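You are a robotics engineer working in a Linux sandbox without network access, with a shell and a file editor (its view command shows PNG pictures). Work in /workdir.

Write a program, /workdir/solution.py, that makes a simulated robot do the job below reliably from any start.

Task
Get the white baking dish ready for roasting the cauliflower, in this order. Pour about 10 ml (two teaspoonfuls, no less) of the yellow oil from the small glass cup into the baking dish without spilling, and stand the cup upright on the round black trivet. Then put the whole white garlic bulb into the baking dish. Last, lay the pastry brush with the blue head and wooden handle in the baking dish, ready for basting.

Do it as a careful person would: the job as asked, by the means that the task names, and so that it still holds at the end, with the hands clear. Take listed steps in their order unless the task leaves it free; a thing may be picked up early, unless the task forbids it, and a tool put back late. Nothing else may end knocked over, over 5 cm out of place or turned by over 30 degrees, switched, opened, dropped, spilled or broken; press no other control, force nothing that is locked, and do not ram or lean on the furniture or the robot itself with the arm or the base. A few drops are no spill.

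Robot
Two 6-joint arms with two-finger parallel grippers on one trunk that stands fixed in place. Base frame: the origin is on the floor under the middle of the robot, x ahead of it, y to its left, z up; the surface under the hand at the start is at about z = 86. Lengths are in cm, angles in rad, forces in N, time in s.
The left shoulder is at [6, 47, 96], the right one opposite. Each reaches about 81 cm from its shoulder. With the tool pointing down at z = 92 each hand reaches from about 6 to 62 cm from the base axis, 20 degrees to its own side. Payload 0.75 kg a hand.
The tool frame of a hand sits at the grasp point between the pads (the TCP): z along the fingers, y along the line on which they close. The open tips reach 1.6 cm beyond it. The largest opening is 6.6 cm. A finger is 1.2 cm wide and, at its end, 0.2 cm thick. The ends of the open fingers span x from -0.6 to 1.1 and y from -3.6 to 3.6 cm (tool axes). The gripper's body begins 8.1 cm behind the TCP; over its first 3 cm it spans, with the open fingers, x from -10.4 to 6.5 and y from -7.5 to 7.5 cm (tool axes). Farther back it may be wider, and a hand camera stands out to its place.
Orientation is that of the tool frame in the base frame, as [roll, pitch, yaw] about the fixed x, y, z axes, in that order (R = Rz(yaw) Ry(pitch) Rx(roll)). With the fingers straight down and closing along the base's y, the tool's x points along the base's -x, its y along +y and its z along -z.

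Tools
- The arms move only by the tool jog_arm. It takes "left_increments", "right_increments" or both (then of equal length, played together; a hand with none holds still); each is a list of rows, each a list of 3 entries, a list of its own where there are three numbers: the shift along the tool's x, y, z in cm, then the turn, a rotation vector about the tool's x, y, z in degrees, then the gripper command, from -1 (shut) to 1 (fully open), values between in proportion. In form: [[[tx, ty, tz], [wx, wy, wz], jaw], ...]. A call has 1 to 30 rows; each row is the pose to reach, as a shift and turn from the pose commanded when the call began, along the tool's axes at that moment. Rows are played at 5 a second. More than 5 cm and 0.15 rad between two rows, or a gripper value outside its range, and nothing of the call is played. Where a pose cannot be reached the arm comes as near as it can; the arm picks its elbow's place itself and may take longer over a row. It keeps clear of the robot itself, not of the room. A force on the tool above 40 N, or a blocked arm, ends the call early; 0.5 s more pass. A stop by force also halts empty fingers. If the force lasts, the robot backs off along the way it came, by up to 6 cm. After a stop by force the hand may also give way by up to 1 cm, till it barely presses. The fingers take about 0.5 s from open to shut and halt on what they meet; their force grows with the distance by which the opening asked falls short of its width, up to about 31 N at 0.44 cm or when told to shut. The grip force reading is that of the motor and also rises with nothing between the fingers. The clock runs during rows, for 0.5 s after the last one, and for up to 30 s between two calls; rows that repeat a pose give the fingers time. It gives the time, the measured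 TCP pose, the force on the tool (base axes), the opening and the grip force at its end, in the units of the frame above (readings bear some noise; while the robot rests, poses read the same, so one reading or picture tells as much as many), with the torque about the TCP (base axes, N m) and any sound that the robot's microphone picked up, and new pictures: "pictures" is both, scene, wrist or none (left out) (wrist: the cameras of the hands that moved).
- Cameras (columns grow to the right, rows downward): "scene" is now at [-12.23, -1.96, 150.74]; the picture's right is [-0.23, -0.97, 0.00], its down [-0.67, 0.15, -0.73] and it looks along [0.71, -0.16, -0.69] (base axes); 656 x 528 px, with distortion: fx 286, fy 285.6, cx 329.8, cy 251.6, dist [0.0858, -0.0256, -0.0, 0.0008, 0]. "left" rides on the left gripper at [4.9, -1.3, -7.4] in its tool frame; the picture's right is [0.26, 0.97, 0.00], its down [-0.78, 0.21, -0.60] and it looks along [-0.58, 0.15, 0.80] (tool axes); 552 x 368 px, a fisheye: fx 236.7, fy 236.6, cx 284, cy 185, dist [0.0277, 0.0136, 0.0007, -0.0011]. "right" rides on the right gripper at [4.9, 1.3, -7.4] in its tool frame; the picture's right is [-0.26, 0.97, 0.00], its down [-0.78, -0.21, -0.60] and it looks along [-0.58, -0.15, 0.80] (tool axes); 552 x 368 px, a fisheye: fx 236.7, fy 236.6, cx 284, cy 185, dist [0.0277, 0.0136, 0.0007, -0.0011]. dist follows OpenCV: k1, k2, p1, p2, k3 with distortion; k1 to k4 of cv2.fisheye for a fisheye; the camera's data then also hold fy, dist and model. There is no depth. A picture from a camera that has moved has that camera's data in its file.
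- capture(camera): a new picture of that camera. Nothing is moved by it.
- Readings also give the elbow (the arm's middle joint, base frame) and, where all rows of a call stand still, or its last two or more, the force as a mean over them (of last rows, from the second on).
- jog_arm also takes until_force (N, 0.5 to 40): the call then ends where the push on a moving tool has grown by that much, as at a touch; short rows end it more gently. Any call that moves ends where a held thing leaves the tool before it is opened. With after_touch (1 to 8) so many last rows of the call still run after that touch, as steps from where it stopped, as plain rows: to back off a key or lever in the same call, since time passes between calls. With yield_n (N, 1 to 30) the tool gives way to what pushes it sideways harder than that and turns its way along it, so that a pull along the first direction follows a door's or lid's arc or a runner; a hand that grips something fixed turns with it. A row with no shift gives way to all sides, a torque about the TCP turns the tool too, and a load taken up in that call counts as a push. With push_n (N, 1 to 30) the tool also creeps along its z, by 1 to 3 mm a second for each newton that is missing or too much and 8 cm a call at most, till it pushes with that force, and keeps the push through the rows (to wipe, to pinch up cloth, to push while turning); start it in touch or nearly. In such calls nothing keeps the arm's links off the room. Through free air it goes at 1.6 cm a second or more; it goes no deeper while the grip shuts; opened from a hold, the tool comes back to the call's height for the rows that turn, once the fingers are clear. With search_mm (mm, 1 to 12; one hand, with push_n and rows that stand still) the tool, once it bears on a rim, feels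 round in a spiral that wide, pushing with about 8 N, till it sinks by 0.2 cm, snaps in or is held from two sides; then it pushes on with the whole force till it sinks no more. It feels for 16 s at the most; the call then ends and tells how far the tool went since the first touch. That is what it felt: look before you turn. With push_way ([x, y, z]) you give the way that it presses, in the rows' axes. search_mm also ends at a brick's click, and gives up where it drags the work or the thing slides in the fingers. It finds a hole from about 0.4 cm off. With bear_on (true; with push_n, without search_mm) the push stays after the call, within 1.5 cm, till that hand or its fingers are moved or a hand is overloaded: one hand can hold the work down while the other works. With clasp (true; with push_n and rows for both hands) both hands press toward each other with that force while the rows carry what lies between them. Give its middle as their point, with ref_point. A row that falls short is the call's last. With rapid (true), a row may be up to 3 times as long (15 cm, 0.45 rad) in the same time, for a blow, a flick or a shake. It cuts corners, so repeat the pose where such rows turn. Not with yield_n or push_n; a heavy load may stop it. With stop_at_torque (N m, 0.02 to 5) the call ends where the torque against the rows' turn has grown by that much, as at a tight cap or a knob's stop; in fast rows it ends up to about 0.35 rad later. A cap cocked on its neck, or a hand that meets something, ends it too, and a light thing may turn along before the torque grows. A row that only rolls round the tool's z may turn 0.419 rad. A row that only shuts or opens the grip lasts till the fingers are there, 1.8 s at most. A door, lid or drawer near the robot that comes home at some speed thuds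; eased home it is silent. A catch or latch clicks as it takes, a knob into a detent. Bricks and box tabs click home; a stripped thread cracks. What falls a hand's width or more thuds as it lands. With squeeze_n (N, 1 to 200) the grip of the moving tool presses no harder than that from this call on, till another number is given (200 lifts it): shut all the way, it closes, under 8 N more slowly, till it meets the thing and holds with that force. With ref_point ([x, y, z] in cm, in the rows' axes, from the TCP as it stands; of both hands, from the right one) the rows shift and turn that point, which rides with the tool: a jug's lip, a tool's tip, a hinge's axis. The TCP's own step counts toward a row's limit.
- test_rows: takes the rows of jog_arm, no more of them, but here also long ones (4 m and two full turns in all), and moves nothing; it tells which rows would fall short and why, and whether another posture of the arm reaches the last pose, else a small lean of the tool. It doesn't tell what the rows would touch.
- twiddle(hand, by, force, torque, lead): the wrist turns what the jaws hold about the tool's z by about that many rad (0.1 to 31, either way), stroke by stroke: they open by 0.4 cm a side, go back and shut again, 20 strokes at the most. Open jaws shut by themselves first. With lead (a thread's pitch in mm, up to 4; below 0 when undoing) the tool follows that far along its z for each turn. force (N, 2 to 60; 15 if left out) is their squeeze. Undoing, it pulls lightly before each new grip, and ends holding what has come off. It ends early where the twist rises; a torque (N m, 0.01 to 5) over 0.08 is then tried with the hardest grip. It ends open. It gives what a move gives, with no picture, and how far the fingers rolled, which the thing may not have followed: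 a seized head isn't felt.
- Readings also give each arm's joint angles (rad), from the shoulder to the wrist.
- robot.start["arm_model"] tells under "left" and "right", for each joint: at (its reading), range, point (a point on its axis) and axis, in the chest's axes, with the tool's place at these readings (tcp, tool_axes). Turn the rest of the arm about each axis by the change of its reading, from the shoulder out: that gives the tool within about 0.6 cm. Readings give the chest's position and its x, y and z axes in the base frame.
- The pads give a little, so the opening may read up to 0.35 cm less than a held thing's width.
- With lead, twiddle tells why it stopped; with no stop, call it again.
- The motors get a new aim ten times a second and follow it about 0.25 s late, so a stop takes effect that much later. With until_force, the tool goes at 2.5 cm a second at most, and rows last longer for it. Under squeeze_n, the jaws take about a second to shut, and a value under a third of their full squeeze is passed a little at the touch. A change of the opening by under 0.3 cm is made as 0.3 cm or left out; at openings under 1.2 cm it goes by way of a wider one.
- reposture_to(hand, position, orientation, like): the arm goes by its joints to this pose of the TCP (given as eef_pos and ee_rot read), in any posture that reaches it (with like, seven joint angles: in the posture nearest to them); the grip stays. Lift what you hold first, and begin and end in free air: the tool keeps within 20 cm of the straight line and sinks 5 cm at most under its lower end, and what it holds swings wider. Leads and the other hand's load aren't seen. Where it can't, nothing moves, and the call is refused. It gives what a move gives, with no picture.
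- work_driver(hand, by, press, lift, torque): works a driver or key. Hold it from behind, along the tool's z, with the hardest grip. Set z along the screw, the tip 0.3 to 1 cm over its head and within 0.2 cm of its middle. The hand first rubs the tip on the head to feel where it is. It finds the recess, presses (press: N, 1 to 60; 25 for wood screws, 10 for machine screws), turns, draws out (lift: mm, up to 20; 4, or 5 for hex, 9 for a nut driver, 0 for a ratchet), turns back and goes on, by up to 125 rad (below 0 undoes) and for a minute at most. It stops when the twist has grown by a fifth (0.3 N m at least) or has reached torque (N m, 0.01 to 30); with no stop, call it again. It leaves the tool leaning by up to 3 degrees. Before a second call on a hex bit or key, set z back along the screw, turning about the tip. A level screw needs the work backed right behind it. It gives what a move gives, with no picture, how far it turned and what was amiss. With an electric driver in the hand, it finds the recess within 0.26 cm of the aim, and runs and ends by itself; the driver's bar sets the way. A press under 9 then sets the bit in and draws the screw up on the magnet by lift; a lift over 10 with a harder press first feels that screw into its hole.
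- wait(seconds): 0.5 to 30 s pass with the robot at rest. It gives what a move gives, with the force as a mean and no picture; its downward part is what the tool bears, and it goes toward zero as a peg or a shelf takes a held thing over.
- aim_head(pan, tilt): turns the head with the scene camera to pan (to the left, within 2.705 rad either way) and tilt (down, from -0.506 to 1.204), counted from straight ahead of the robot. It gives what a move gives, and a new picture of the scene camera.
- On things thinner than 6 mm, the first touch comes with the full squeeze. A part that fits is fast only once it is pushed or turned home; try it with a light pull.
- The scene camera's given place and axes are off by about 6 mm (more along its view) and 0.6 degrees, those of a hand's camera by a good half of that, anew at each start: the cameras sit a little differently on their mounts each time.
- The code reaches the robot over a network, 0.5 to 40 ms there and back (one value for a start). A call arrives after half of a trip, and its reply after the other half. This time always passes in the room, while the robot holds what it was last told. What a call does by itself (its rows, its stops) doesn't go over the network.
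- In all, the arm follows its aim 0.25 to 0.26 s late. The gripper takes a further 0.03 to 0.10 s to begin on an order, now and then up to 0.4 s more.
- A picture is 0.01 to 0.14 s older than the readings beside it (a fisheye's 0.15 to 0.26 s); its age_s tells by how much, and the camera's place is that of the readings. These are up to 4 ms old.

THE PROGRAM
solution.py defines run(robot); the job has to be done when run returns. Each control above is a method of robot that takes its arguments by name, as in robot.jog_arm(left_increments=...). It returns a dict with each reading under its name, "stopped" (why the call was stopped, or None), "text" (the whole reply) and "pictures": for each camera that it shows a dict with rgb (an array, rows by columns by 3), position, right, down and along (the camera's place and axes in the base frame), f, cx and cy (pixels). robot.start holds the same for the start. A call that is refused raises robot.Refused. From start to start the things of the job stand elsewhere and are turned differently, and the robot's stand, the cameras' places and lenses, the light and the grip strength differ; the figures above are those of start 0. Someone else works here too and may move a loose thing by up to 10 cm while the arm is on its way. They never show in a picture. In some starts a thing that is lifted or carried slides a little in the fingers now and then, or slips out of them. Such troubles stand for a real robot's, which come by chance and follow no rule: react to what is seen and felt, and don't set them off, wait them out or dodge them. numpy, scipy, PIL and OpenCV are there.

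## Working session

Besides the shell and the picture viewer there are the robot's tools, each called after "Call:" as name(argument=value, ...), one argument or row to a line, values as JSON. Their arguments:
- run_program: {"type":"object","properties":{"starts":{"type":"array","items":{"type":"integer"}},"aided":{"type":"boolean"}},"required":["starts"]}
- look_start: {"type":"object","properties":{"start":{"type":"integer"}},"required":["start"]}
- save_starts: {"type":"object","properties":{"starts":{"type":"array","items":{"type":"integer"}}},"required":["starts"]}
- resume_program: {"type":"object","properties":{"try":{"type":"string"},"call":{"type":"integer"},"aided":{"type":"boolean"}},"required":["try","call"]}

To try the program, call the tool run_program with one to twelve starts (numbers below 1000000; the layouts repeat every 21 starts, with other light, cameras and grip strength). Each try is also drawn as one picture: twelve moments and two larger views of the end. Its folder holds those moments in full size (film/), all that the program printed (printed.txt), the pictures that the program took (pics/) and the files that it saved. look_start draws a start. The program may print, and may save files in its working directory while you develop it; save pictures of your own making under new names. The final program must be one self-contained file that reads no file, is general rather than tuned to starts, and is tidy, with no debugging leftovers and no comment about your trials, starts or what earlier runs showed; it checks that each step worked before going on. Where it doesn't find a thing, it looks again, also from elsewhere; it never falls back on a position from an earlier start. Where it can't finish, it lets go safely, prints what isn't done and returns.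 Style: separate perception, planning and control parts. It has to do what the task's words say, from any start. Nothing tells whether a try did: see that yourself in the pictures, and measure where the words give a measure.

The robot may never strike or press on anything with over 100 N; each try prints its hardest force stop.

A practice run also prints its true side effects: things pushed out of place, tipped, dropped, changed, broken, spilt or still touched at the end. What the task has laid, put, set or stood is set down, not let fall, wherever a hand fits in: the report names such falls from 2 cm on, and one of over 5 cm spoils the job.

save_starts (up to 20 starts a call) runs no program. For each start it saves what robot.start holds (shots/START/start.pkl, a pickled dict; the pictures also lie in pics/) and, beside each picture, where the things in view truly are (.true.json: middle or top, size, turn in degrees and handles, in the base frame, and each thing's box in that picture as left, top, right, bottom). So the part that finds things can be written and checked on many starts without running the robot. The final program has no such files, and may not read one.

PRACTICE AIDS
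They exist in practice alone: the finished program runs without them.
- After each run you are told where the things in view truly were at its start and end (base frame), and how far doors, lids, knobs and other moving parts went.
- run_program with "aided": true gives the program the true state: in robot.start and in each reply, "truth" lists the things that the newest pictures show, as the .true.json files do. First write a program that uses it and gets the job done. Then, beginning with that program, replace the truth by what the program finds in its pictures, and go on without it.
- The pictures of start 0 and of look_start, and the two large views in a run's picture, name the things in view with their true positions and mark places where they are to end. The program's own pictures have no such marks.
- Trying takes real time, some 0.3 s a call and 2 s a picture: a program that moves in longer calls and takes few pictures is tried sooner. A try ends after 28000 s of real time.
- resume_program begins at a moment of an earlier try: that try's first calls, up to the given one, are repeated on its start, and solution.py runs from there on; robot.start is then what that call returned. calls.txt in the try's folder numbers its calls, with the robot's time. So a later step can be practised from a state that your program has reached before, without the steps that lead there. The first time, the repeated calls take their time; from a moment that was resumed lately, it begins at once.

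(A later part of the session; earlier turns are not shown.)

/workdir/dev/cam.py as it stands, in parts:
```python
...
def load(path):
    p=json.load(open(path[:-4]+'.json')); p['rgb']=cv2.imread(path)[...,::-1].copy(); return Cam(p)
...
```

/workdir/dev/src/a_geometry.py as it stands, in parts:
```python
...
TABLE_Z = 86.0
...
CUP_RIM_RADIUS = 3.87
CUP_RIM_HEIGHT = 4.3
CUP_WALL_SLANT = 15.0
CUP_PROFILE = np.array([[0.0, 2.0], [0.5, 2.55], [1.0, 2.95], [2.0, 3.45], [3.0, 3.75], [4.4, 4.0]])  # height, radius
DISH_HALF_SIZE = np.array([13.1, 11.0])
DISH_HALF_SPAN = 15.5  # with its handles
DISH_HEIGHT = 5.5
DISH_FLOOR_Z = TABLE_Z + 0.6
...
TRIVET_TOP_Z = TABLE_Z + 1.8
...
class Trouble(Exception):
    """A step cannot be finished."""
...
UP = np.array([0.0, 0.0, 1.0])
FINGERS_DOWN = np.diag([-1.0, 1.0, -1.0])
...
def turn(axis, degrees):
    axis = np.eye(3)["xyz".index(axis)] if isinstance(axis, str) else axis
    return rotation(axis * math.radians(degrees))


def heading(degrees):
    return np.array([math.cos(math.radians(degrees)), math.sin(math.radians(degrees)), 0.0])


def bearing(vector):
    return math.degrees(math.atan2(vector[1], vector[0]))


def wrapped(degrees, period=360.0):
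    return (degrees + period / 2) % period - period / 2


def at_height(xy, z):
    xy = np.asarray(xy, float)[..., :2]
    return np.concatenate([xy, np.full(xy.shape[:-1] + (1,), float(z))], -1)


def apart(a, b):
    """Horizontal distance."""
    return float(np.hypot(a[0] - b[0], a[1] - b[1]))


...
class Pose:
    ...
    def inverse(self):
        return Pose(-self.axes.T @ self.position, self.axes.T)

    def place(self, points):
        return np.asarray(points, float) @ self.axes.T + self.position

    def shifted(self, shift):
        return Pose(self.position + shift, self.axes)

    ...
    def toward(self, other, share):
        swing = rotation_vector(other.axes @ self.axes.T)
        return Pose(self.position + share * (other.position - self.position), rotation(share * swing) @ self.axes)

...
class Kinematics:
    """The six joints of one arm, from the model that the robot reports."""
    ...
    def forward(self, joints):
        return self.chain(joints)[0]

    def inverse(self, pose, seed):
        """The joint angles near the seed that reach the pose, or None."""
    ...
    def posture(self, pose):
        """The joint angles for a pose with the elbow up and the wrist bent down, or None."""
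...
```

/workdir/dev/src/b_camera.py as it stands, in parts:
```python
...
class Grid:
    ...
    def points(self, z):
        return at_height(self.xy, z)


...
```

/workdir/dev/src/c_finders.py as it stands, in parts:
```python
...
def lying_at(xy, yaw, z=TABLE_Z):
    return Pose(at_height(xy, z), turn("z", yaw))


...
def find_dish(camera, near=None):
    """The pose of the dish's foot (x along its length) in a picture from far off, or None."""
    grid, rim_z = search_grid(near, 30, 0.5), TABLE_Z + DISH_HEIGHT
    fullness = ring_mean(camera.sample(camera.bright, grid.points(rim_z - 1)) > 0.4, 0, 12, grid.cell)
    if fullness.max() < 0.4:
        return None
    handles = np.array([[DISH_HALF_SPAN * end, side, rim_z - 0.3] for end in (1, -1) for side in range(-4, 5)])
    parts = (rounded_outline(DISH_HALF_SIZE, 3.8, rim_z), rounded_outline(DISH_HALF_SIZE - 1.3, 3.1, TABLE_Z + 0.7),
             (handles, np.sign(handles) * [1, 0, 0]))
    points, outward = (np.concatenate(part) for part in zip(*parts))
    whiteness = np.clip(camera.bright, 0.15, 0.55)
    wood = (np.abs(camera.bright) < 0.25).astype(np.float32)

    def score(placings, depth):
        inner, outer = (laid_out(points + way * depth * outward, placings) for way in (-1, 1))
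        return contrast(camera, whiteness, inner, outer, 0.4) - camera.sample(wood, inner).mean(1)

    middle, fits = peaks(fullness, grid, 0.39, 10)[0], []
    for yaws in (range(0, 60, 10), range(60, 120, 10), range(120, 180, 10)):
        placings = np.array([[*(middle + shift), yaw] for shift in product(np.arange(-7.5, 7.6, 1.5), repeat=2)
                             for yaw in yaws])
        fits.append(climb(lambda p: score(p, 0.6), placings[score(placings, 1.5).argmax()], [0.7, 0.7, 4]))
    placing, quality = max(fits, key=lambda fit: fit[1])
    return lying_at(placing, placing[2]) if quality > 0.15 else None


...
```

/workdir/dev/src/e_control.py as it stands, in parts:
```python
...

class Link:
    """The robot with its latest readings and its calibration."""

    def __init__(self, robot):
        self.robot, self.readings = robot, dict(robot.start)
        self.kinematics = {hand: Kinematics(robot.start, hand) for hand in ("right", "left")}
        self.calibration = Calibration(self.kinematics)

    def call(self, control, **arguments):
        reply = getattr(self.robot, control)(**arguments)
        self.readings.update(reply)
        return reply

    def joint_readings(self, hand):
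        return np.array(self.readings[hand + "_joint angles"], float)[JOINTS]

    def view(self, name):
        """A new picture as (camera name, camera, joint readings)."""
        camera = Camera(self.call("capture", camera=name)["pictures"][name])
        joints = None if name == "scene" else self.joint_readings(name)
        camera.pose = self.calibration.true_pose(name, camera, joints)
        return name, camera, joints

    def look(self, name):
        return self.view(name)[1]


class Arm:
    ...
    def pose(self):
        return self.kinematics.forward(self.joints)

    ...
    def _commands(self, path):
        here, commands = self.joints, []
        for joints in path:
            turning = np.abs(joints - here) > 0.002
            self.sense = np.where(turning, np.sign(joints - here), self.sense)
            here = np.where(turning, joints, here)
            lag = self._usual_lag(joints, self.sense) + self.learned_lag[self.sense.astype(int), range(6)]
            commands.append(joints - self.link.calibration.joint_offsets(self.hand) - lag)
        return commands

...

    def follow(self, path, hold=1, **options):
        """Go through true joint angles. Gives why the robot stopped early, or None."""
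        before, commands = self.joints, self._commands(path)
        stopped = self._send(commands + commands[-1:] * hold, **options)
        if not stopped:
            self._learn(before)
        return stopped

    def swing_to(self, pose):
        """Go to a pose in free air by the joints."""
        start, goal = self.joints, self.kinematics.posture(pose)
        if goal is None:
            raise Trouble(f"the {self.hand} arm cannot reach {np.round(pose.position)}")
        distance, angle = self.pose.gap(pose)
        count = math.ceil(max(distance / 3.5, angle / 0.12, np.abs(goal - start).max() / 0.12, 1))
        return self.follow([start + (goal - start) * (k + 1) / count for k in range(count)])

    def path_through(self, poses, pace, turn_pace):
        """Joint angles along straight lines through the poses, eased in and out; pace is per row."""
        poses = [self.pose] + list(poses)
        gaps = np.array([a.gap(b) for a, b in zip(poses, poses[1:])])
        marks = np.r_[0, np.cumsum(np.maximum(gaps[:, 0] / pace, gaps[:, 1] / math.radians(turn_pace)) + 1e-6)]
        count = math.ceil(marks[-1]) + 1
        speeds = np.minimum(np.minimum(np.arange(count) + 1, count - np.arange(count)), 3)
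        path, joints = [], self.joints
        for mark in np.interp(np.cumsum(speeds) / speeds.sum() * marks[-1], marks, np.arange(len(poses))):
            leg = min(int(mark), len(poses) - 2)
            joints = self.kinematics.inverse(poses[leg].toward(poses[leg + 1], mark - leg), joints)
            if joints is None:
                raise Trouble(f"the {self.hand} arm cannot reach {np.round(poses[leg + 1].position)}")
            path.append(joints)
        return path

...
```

```bash
cd /workdir/dev; sed -i 's/placing\[2\]) if quality > 0.15 else None/placing[2]) if quality > 0.1 else None/' src/c_finders.py
cat > src/d_planning.py <<'E'

# ======================================================================================
# Planning
# ======================================================================================

CARRY_Z = TABLE_Z + DISH_HEIGHT + 2.0  # of the underside of what is carried
HAND_OUTLINE = np.array([[x, y * side, z] for side in (1, -1) for x, y, z in (
    (0.5, 3.6, 1.6), (0.5, 4.8, -2.5), (0.5, 6.2, -5.5), (2.0, 7.5, -8.1),
    (6.5, 3.5, -8.1), (6.5, 3.5, -11.0), (-10.4, 1.0, -8.1), (-10.4, 1.0, -11.0))])
PUDDLE_SPOT, GARLIC_SPOT, BRUSH_SPOT = (-4.2, 3.2), (5.6, 3.6), (0.0, -4.2)  # toward the near end, the near side
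PINCH_BEARING, PINCH_DEPTH = 25.0, 1.0


@dataclass
class Obstacle:
    """An upright block: a rectangular core, widened all round by a radius."""
    pose: Pose
    core: tuple
    radius: float
    top: float

    def distance(self, points):
        flat = np.abs(self.pose.inverse().place(points)[:, :2])
        sideways = np.linalg.norm(np.maximum(flat - self.core, 0), axis=1) - self.radius
        return np.maximum(sideways, points[:, 2] - self.top).min()


def dish_obstacle(dish):
    return Obstacle(dish, (DISH_HALF_SPAN - 4, DISH_HALF_SIZE[1] - 4), 4, TABLE_Z + DISH_HEIGHT)


def round_obstacle(place, radius, top):
    return Obstacle(lying_at(place, 0), (0, 0), radius, top)


def crowding(tool, obstacles):
    """A cost for a hand that comes close to other things."""
    gap = min((obstacle.distance(tool.place(HAND_OUTLINE)) for obstacle in obstacles), default=math.inf)
    return max(0.0, 2.2 - gap) ** 2


def strain(kinematics, poses, joints=None):
    """A cost for going straight through the poses; infinite if the arm cannot."""
    joints, worst = kinematics.posture(poses[0]) if joints is None else joints, 0.0
    for first, second in zip(poses, poses[1:]):
        distance, angle = first.gap(second)
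        count = math.ceil(max(distance / 6, angle / 0.25, 1))
        for k in range(count):
            last = joints
            joints = None if last is None else kinematics.inverse(first.toward(second, (k + 1) / count), last)
            if joints is None or np.abs(joints - last).max() > 0.9:
                return math.inf
            elbow, wrist = joints[2], abs(joints[4])
            worst = max(worst, 10 * (max(0, 0.9 - elbow) + max(0, elbow - 2.4) + max(0, 0.4 - wrist)))
    return worst


def cheapest(options, cost, what):
    """Of (fixed cost, option) pairs, the option with the least fixed and further cost."""
    best, least = None, math.inf
    for fixed, option in sorted(options, key=lambda pair: pair[0]):
        total = fixed + cost(option) if fixed < least else math.inf
        if total < least:
            best, least = option, total
    if best is None:
        raise Trouble(f"{what} is out of reach")
    return best


def downward(yaw, lean=0.0, roll=0.0):
    """Tool axes with the fingers down, leaning toward the yaw and rolled about that direction."""
    return turn("z", yaw) @ turn("x", roll) @ turn("y", -lean) @ FINGERS_DOWN


def raised(tool, height):
    return tool.shifted(height * UP)


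def outlook(kinematics, reach, inward, z, lean=0.0, spin=0.0, roll=0.0):
    """A pose over the table, counted from the shoulder and mirrored for the left arm."""
    side = -np.sign(kinematics.shoulder[1])
    return Pose(at_height(kinematics.shoulder + reach * heading(side * inward), z),
                downward(side * inward, lean, side * roll) @ turn("z", side * spin))


def cup_outlook(kinematics, place):
    yaw = bearing(place - kinematics.shoulder)
    return Pose(at_height(place - 11 * heading(yaw), TABLE_Z + 13), downward(yaw, 35))


def top_outlook(kinematics, place):
    yaw = bearing(place - kinematics.shoulder)
    back = max(0.0, apart(place, kinematics.shoulder) - 46)
    return Pose(at_height(place - back * heading(yaw), TABLE_Z + 15), downward(yaw, min(30.0, 3 * back)))


def near_corner(dish, shoulder):
    """The signs that turn the spots in the dish toward the end and the side that are nearer to a shoulder."""
    return np.where(dish.inverse().place(shoulder)[:2] < 0, -1, 1)


def spot_in(dish, corner, spot):
    return at_height(dish.place([*(corner * spot), 0]), DISH_FLOOR_Z)


def plan_pinch(kinematics, rim):
    """The cup's frame (at its rim's middle, y toward the pinched wall) and the tool's pose for the pinch."""
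    cup = lying_at(rim, bearing(rim - kinematics.shoulder) + PINCH_BEARING, rim[2])

    def pinch(lean):
        axes = downward(0, lean, -CUP_WALL_SLANT)
        slope = math.radians(lean)
        behind = PINCH_DEPTH * math.tan(slope) + 1.1 / math.cos(slope)
        ahead = 1.6 * math.sin(slope) + 0.6 * math.cos(slope)
        down_the_wall = -turn("x", -CUP_WALL_SLANT)[:, 2]
        return cup @ Pose([(behind - ahead) / 2, CUP_RIM_RADIUS, 0.1] + PINCH_DEPTH * down_the_wall, axes)

    options = [(((lean - 20) / 22) ** 2, pinch(lean)) for lean in range(20, 60, 2)]
    return cup, cheapest(options, lambda tool: strain(kinematics, [before_pinch(tool), tool]), "the cup")


def before_pinch(tool):
    return raised(tool.shifted(-3 * tool.axes[:, 2]), 3)


def pouring_pose(spot, yaw, tilt):
    """The cup's pose with its lip over the spot and its lowest point just above the dish's rim."""
    axes = turn("z", yaw) @ turn("x", tilt)
    wall = np.c_[np.zeros(len(CUP_PROFILE)), -CUP_PROFILE[:, 1], CUP_PROFILE[:, 0] - CUP_RIM_HEIGHT] @ axes.T
    return Pose(at_height(spot - wall[-1], TABLE_Z + DISH_HEIGHT + 0.6 - wall[:, 2].min()), axes)


def plan_pour(kinematics, joints, held, spot, obstacles):
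    """The heading of the axis about which the cup is tipped."""
    here, facing = kinematics.forward(joints), bearing(spot - kinematics.shoulder)

    def cost(yaw):
        tools = [pouring_pose(spot, yaw, tilt) @ held.inverse() for tilt in (0, 35, 70)]
        return strain(kinematics, [here] + tools, joints) + crowding(tools[0], obstacles)

    return cheapest([(abs(offset - 20) / 60, facing + offset) for offset in range(-40, 81, 10)], cost, "the dish")


def plan_set_down(kinematics, joints, held, goals, obstacles, lift, what):
    """Of (fixed cost, pose) pairs for the held thing, the one that suits the arm best."""
    here = kinematics.forward(joints)

    def cost(goal):
        tool = goal @ held.inverse()
        return strain(kinematics, [here, raised(tool, lift), tool], joints) + crowding(tool, obstacles)

    return cheapest(goals, cost, what)


def any_heading(kinematics, held, place, best_offset=0.0):
    """Poses at a place for a round thing; the cheapest has the hand pointing away from the shoulder."""
    facing = bearing(place - kinematics.shoulder) + best_offset - bearing(held.inverse().axes[:, 1]) + 90
    return [(abs(offset) / 90, Pose(place, turn("z", facing + offset))) for offset in range(-120, 121, 15)]


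def brush_goals(dish, place):
    """Poses along the dish's length; rolling the brush a little lets the arm reach farther."""
    return [(abs(roll) / 24, Pose(place, dish.axes @ turn("z", flip) @ turn("x", roll)))
            for flip in (0, 180) for roll in (0, 8, -8, 16, -16, 24, -24)]


def garlic_grips(kinematics, garlic):
    facing = bearing(garlic.position - kinematics.shoulder)
    return [(abs(offset) / 90 + lean / 25, Pose(garlic.position + 2.4 * UP, downward(facing + offset, lean)))
            for offset in range(-90, 91, 15) for lean in (0, 10, 20, 30)]


def brush_grips(kinematics, brush):
    facing, grips = bearing(brush.position - kinematics.shoulder), []
    for flip, lean in product((0, 180), (0, 10, -10, 20, -20, 30, -30)):
        yaw = bearing(brush.axes[:, 0]) + flip
        tips = 1.6 * math.cos(math.radians(lean)) + 0.9 * math.sin(math.radians(abs(lean)))
        along = 1.0 - 1.2 * math.sin(math.radians(lean)) * (1 if flip == 0 else -1)
        grips.append((abs(wrapped(yaw - facing)) / 180 + abs(lean) / 25,
                      Pose(brush.place([along, 0, tips + 0.15]), downward(yaw, lean))))
    return grips


def plan_grip(kinematics, thing, grips, goals_for, obstacles, what):
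    """The tool's pose for taking a thing, such that it can also be set down at one of its goals."""
    lift = CARRY_Z - TABLE_Z

    def cost(tool):
        held, taking = tool.inverse() @ thing, strain(kinematics, [raised(tool, lift), tool])
        if taking == math.inf:
            return taking
        ends = [(fixed, goal @ held.inverse()) for fixed, goal in goals_for(held) if fixed < 1.1]
        setting = math.inf
        for fixed, end in sorted(ends, key=lambda pair: pair[0]):
            if fixed < setting:
                setting = min(setting, fixed + strain(kinematics, [raised(end, lift), end]))
        return taking + setting + crowding(tool, obstacles)

    return cheapest(grips, cost, what)

E
python - <<'E'
def sub(f,a,b):
    s=open(f).read(); assert s.count(a)==1,(f,a,s.count(a)); open(f,'w').write(s.replace(a,b))
f='src/e_control.py'
sub(f,"""        count = math.ceil(max(distance / 3.5, angle / 0.12, np.abs(goal - start).max() / 0.12, 1))
        return self.follow([start + (goal - start) * (k + 1) / count for k in range(count)])
""","""        rows = max(distance / 3.5, angle / 0.12, np.abs(goal - start).max() / 0.12)
        return self.follow([start + (goal - start) * share for share in eased(rows)])
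""")
sub(f,"""        count = math.ceil(marks[-1]) + 1
        speeds = np.minimum(np.minimum(np.arange(count) + 1, count - np.arange(count)), 3)
        path, joints = [], self.joints
        for mark in np.interp(np.cumsum(speeds) / speeds.sum() * marks[-1], marks, np.arange(len(poses))):
""","""        path, joints = [], self.joints
        for mark in np.interp(eased(marks[-1]) * marks[-1], marks, np.arange(len(poses))):
""")
sub(f,"class Link:\n",'''def eased(rows):
    """The shares of a way that takes so many rows at full pace, with a gentle start and end."""
    count = math.ceil(rows) + (2 if rows > 1 else 1)
    speeds = np.minimum(np.minimum(np.arange(count) + 1, count - np.arange(count)), 3)
    return np.cumsum(speeds) / speeds.sum()


class Link:
''')
sub(f,"def follow(self, path, hold=1,","def follow(self, path, hold=2,")
sub(f,"turning = np.abs(joints - here) > 0.002","turning = np.abs(joints - here) > 0.003")
E
cat > t.py <<'E'
from lib import *
for n in range(21):
    st=pickle.load(open(f'/workdir/shots/{n}/start.pkl','rb')); th={}
    for c in ('scene','right','left'):
        for t in json.load(open(f'/workdir/shots/{n}/pics/000_{c}.true.json'))['things']: th[t['name']]=t
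    R,L=Kinematics(st,'right'),Kinematics(st,'left'); P=lambda k,z=TABLE_Z: lying_at(th[k]['centre'],th[k]['yaw'],z)
    t0=time.time(); dish=P('baking dish'); corner=near_corner(dish,R.shoulder)
    cup,tool=plan_pinch(R,P('glass oil cup',90.3).position); held=tool.inverse()@cup
    lean=lambda t: round(math.degrees(math.acos(-t.axes[2,2])))
    q0=R.posture(tool); up=tool.shifted(7.5*UP-3*heading(bearing(tool.position-R.shoulder))); q=R.inverse(up,q0)
    obs=[dish_obstacle(dish),round_obstacle(P('garlic bulb').position,3,91.2)]
    spot=spot_in(dish,corner,PUDDLE_SPOT); yaw=plan_pour(R,q,held,spot,obs)
    Q=[]
    for tilt in (0,25,50,25,0):
        T=pouring_pose(spot,yaw,tilt)@held.inverse(); q=R.inverse(T,q); Q.append(q)
    tr=P('trivet',TRIVET_TOP_Z+CUP_RIM_HEIGHT).position
    g=plan_set_down(R,q,held,any_heading(R,held,tr,25),obs,5,'trivet'); T=g@held.inverse(); q2=R.inverse(T,R.inverse(R.forward(q).toward(T,.5),q))
    print(n,'cup',lean(tool),round(q0[2],2),'pour',round(wrapped(yaw-bearing(spot-R.shoulder))),Q[0][2:],Q[2][2:],'triv',round(wrapped(bearing(g.axes[:,0])-bearing(tr-R.shoulder))),q2,round(crowding(T,obs),1),round(time.time()-t0,1))
    t0=time.time(); G=P('garlic bulb'); gs=spot_in(dish,corner,GARLIC_SPOT)
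    tool=plan_grip(R,G,garlic_grips(R,G),lambda h: any_heading(R,h,gs),[obs[0],round_obstacle(tr,9,87.8),round_obstacle(tr,4,92.2)],'g'); held=tool.inverse()@G
    g=plan_set_down(R,R.posture(raised(tool,7.5)),held,any_heading(R,held,gs),[],7,'g')@held.inverse()
    o=['   garlic',lean(tool),round(wrapped(bearing(tool.axes[:,1])-90-bearing(G.position-R.shoulder))),R.posture(raised(g,7))[2:],round(time.time()-t0,1)]
    t0=time.time(); B=P('pastry brush'); goals=brush_goals(dish,spot_in(dish,corner,BRUSH_SPOT))
    tool=plan_grip(L,B,brush_grips(L,B),lambda h: goals,[obs[0]],'b'); held=tool.inverse()@B
    gg=plan_set_down(L,L.posture(raised(tool,7.5)),held,goals,[],7,'b'); g=gg@held.inverse()
    print(*o,'brush',lean(tool),L.posture(tool)[2:],'roll',round(math.degrees(math.acos(min(1,gg.axes[2,2])))),L.posture(raised(g,7))[2:],round(time.time()-t0,1))
E
python t.py
```

```text
0 cup 55 0.83 pour 40 [ 2.    1.44  0.46 -2.09] [ 1.59  1.18  1.17 -1.15] triv 115 [-0.58  0.23  2.12  0.63  1.57 -2.93] 0.0 0.2
   garlic 0 0 [ 1.3  -0.    1.41 -0.  ] 0.0 brush 0 [ 1.47 -0.    1.17 -0.2 ] roll 0 [ 0.97 -0.    1.53 -1.97] 0.0
1 cup 48 0.91 pour 40 [ 1.98  0.98  0.41 -1.62] [ 1.52  1.03  1.26 -1.04] triv 40 [ 0.01  0.18  2.11  1.35  0.41 -2.08] 0.0 0.1
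   garlic 0 0 [ 1.42 -0.    1.37 -0.  ] 0.0 brush 30 [1.08 0.2  1.78 0.39] roll 8 [0.99 0.27 0.99 2.33] 0.7
2 cup 46 0.88 pour 40 [ 1.86  0.8   0.43 -1.44] [ 1.35  0.98  1.31 -0.96] triv 85 [-0.42  0.02  2.32  0.9   1.14 -2.6 ] 0.0 0.1
   garlic 0 0 [ 1.35 -0.    1.39 -0.  ] 0.0 brush 0 [1.79 0.   1.04 0.94] roll 16 [ 0.9  -0.22  1.37 -0.67] 0.2
3 cup 42 0.89 pour 20 [ 1.67 -0.17  0.42 -0.16] [ 1.39  0.95  1.02 -0.69] triv -5 [ 0.31  0.27  1.92 -0.93  0.5   0.96] 0.0 0.1
   garlic 0 0 [ 1.17 -0.    1.46 -0.  ] 0.0 brush 10 [ 1.72 -0.17  0.97  1.05] roll 16 [ 1.01 -0.16  1.2  -0.53] 0.3
4 cup 55 0.85 pour 30 [ 1.56  0.98  0.3  -1.46] [ 1.15  1.13  1.03 -0.86] triv 100 [-0.18  0.21  2.17  0.81  1.44 -2.8 ] 0.0 0.2
   garlic 20 0 [ 1.06 -0.    1.13 -0.  ] 0.8 brush 0 [ 1.73 -0.    1.07 -0.48] roll 0 [1.56 0.   1.31 0.96] 0.0
5 cup 44 0.9 pour 40 [ 1.93  0.73  0.43 -1.36] [ 1.43  0.96  1.32 -0.97] triv 55 [-0.05  0.16  2.1   1.1   0.64 -2.1 ] 0.0 0.1
   garlic 0 0 [ 1.26 -0.    1.43 -0.  ] 0.0 brush 10 [ 1.93  0.11  0.84 -0.57] roll 16 [ 0.91 -0.25  1.33 -0.13] 0.2
6 cup 57 0.76 pour 40 [ 2.02  1.55  0.48 -2.2 ] [ 1.63  1.23  1.15 -1.2 ] triv 115 [-0.47  0.21  2.19  0.61  1.59 -2.97] 0.0 0.2
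   garlic 0 0 [ 1.25 -0.    1.43 -0.  ] 0.0 brush 0 [2.21 0.   0.92 0.66] roll 0 [0.9  0.   1.56 0.97] 0.0
7 cup 31 0.95 pour 20 [ 1.91 -0.3   0.63  0.01] [ 1.67  0.82  1.17 -0.69] triv -20 [ 0.33 -0.14  2.36 -0.71  0.86  1.18] 0.0 0.1
   garlic 0 0 [ 1.63 -0.    1.3  -0.  ] 0.0 brush 0 [1.47 0.   1.17 0.85] roll 24 [0.98 0.25 1.15 0.92] 0.3
8 cup 42 0.89 pour 0 [ 1.91 -0.79  0.58  0.79] [ 1.96  1.07  0.6  -0.63] triv -5 [ 0.34 -0.08  2.4  -1.14  0.52  1.28] 0.0 0.1
   garlic 0 0 [ 1.59 -0.    1.31 -0.  ] 0.0 brush 0 [1.53 0.   1.15 0.34] roll 16 [0.87 0.18 1.34 0.88] 0.2
9 cup 57 0.74 pour 40 [ 2.34  1.69  0.5  -2.37] [ 1.99  1.26  1.16 -1.35] triv 115 [-0.54  0.39  1.89  0.7   1.63 -2.84] 0.0 0.2
   garlic 0 0 [ 1.7  -0.    1.28 -0.  ] 0.0 brush 10 [ 2.13  0.19  0.83 -1.03] roll 24 [0.83 0.13 1.12 0.9 ] 0.8
10 cup 30 0.91 pour 10 [ 1.3  -0.32  0.92  0.12] [ 1.15  0.73  1.18 -0.36] triv 25 [ 0.37 -0.13  2.34 -0.24  0.43 -0.15] 0.0 0.1
   garlic 0 0 [ 0.9   0.    1.57 -0.  ] 0.0 brush 0 [ 1.94 -0.    0.99  0.1 ] roll 0 [ 1.26 -0.    1.41 -2.26] 0.0
11 cup 48 0.88 pour 0 [ 0.63 -0.44  0.84  0.25] [ 0.73  0.66  0.77 -0.07] triv -20 [ 0.88  0.05  2.3  -1.26  0.72  1.63] 0.0 0.2
   garlic 20 0 [ 0.78  0.    1.26 -0.  ] 1.7 brush 0 [2.09 0.   0.95 0.36] roll 0 [ 0.93 -0.    1.55 -0.81] 0.0
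12 cup 33 0.89 pour 20 [ 1.52 -0.22  0.69 -0.11] [ 1.2   0.8   1.23 -0.54] triv -20 [ 0.47 -0.09  2.33 -0.76  0.83  1.2 ] 0.0 0.0
   garlic 0 0 [ 1.2   0.    1.45 -0.  ] 0.0 brush 30 [ 1.68  0.61  1.06 -1.78] roll 24 [ 1.    0.09  0.79 -0.88] 1.1
13 cup 54 0.9 pour 40 [ 1.85  1.24  0.45 -1.87] [ 1.39  1.12  1.21 -1.04] triv 85 [-0.35  0.1   2.31  0.97  1.25 -2.71] 0.0 0.1
   garlic 0 0 [ 1.19 -0.    1.45 -0.  ] 0.0 brush 20 [ 1.75 -0.18  0.71  0.46] roll 0 [ 0.91  0.24  1.29 -0.78] 0.2
14 cup 57 0.69 pour 40 [ 1.93  1.49  0.48 -2.13] [ 1.53  1.21  1.16 -1.15] triv 40 [-0.07  0.25  2.12  1.75  0.56 -2.5 ] 0.0 0.1
   garlic 0 0 [ 1.23 -0.    1.44 -0.  ] 0.0 brush 20 [1.39 0.01 1.53 0.03] roll 24 [ 0.79 -0.12  1.03  2.47] 0.7
15 cup 28 0.9 pour 20 [ 1.61 -0.25  0.79 -0.06] [ 1.32  0.75  1.31 -0.55] triv -20 [ 0.57 -0.17  2.38 -0.62  0.91  1.11] 0.0 0.1
   garlic 0 0 [ 1.33  0.    1.4  -0.  ] 0.0 brush 0 [ 1.86 -0.    1.02 -0.23] roll 8 [0.93 0.08 1.43 0.98] 0.0
16 cup 39 0.93 pour 20 [ 1.48 -0.17  0.58 -0.17] [ 1.15  0.85  1.14 -0.56] triv -35 [ 0.95 -0.07  2.34 -0.85  0.98  1.56] 0.0 0.1
   garlic 0 0 [ 0.99  0.    1.54 -0.  ] 0.0 brush 0 [ 2.16 -0.    0.93 -1.48] roll 8 [ 0.9  -0.12  1.49 -0.51] 0.1
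17 cup 35 0.93 pour 20 [ 1.46 -0.2   0.67 -0.14] [ 1.12  0.81  1.22 -0.53] triv -35 [ 0.69 -0.1   2.36 -0.75  0.99  1.49] 0.0 0.1
   garlic 0 0 [ 1.17  0.    1.46 -0.  ] 0.0 brush 0 [1.92 0.   1.   0.69] roll 16 [ 0.91 -0.19  1.33 -0.84] 0.3
18 cup 59 0.55 pour 40 [ 2.19  1.71  0.52 -2.39] [ 1.84  1.29  1.13 -1.31] triv 40 [-0.06  0.36  1.96  1.72  0.58 -2.45] 0.0 0.2
   garlic 0 0 [ 1.52 -0.    1.33 -0.  ] 0.0 brush 30 [ 1.7   0.62  0.88 -1.5 ] roll 24 [ 0.97 -0.19  0.82 -0.41] 1.4
19 cup 26 0.95 pour 20 [ 1.76 -0.28  0.8  -0.01] [ 1.5   0.74  1.29 -0.6 ] triv 25 [ 0.15 -0.2   2.39 -0.28  0.53 -0.09] 0.0 0.1
   garlic 0 0 [ 1.59 -0.    1.31 -0.  ] 0.0 brush 0 [1.13 0.   1.32 0.42] roll 24 [0.81 0.24 1.22 0.94] 0.5
20 cup 35 0.9 pour 20 [ 1.49 -0.2   0.66 -0.13] [ 1.16  0.81  1.21 -0.54] triv 10 [ 0.43  0.1   2.1  -0.57  0.43  0.39] 0.0 0.1
   garlic 0 0 [ 1.05 -0.    1.51 -0.  ] 0.0 brush 0 [1.4  0.   1.2  0.33] roll 0 [ 1.18 -0.    1.44 -1.95] 0.0
```

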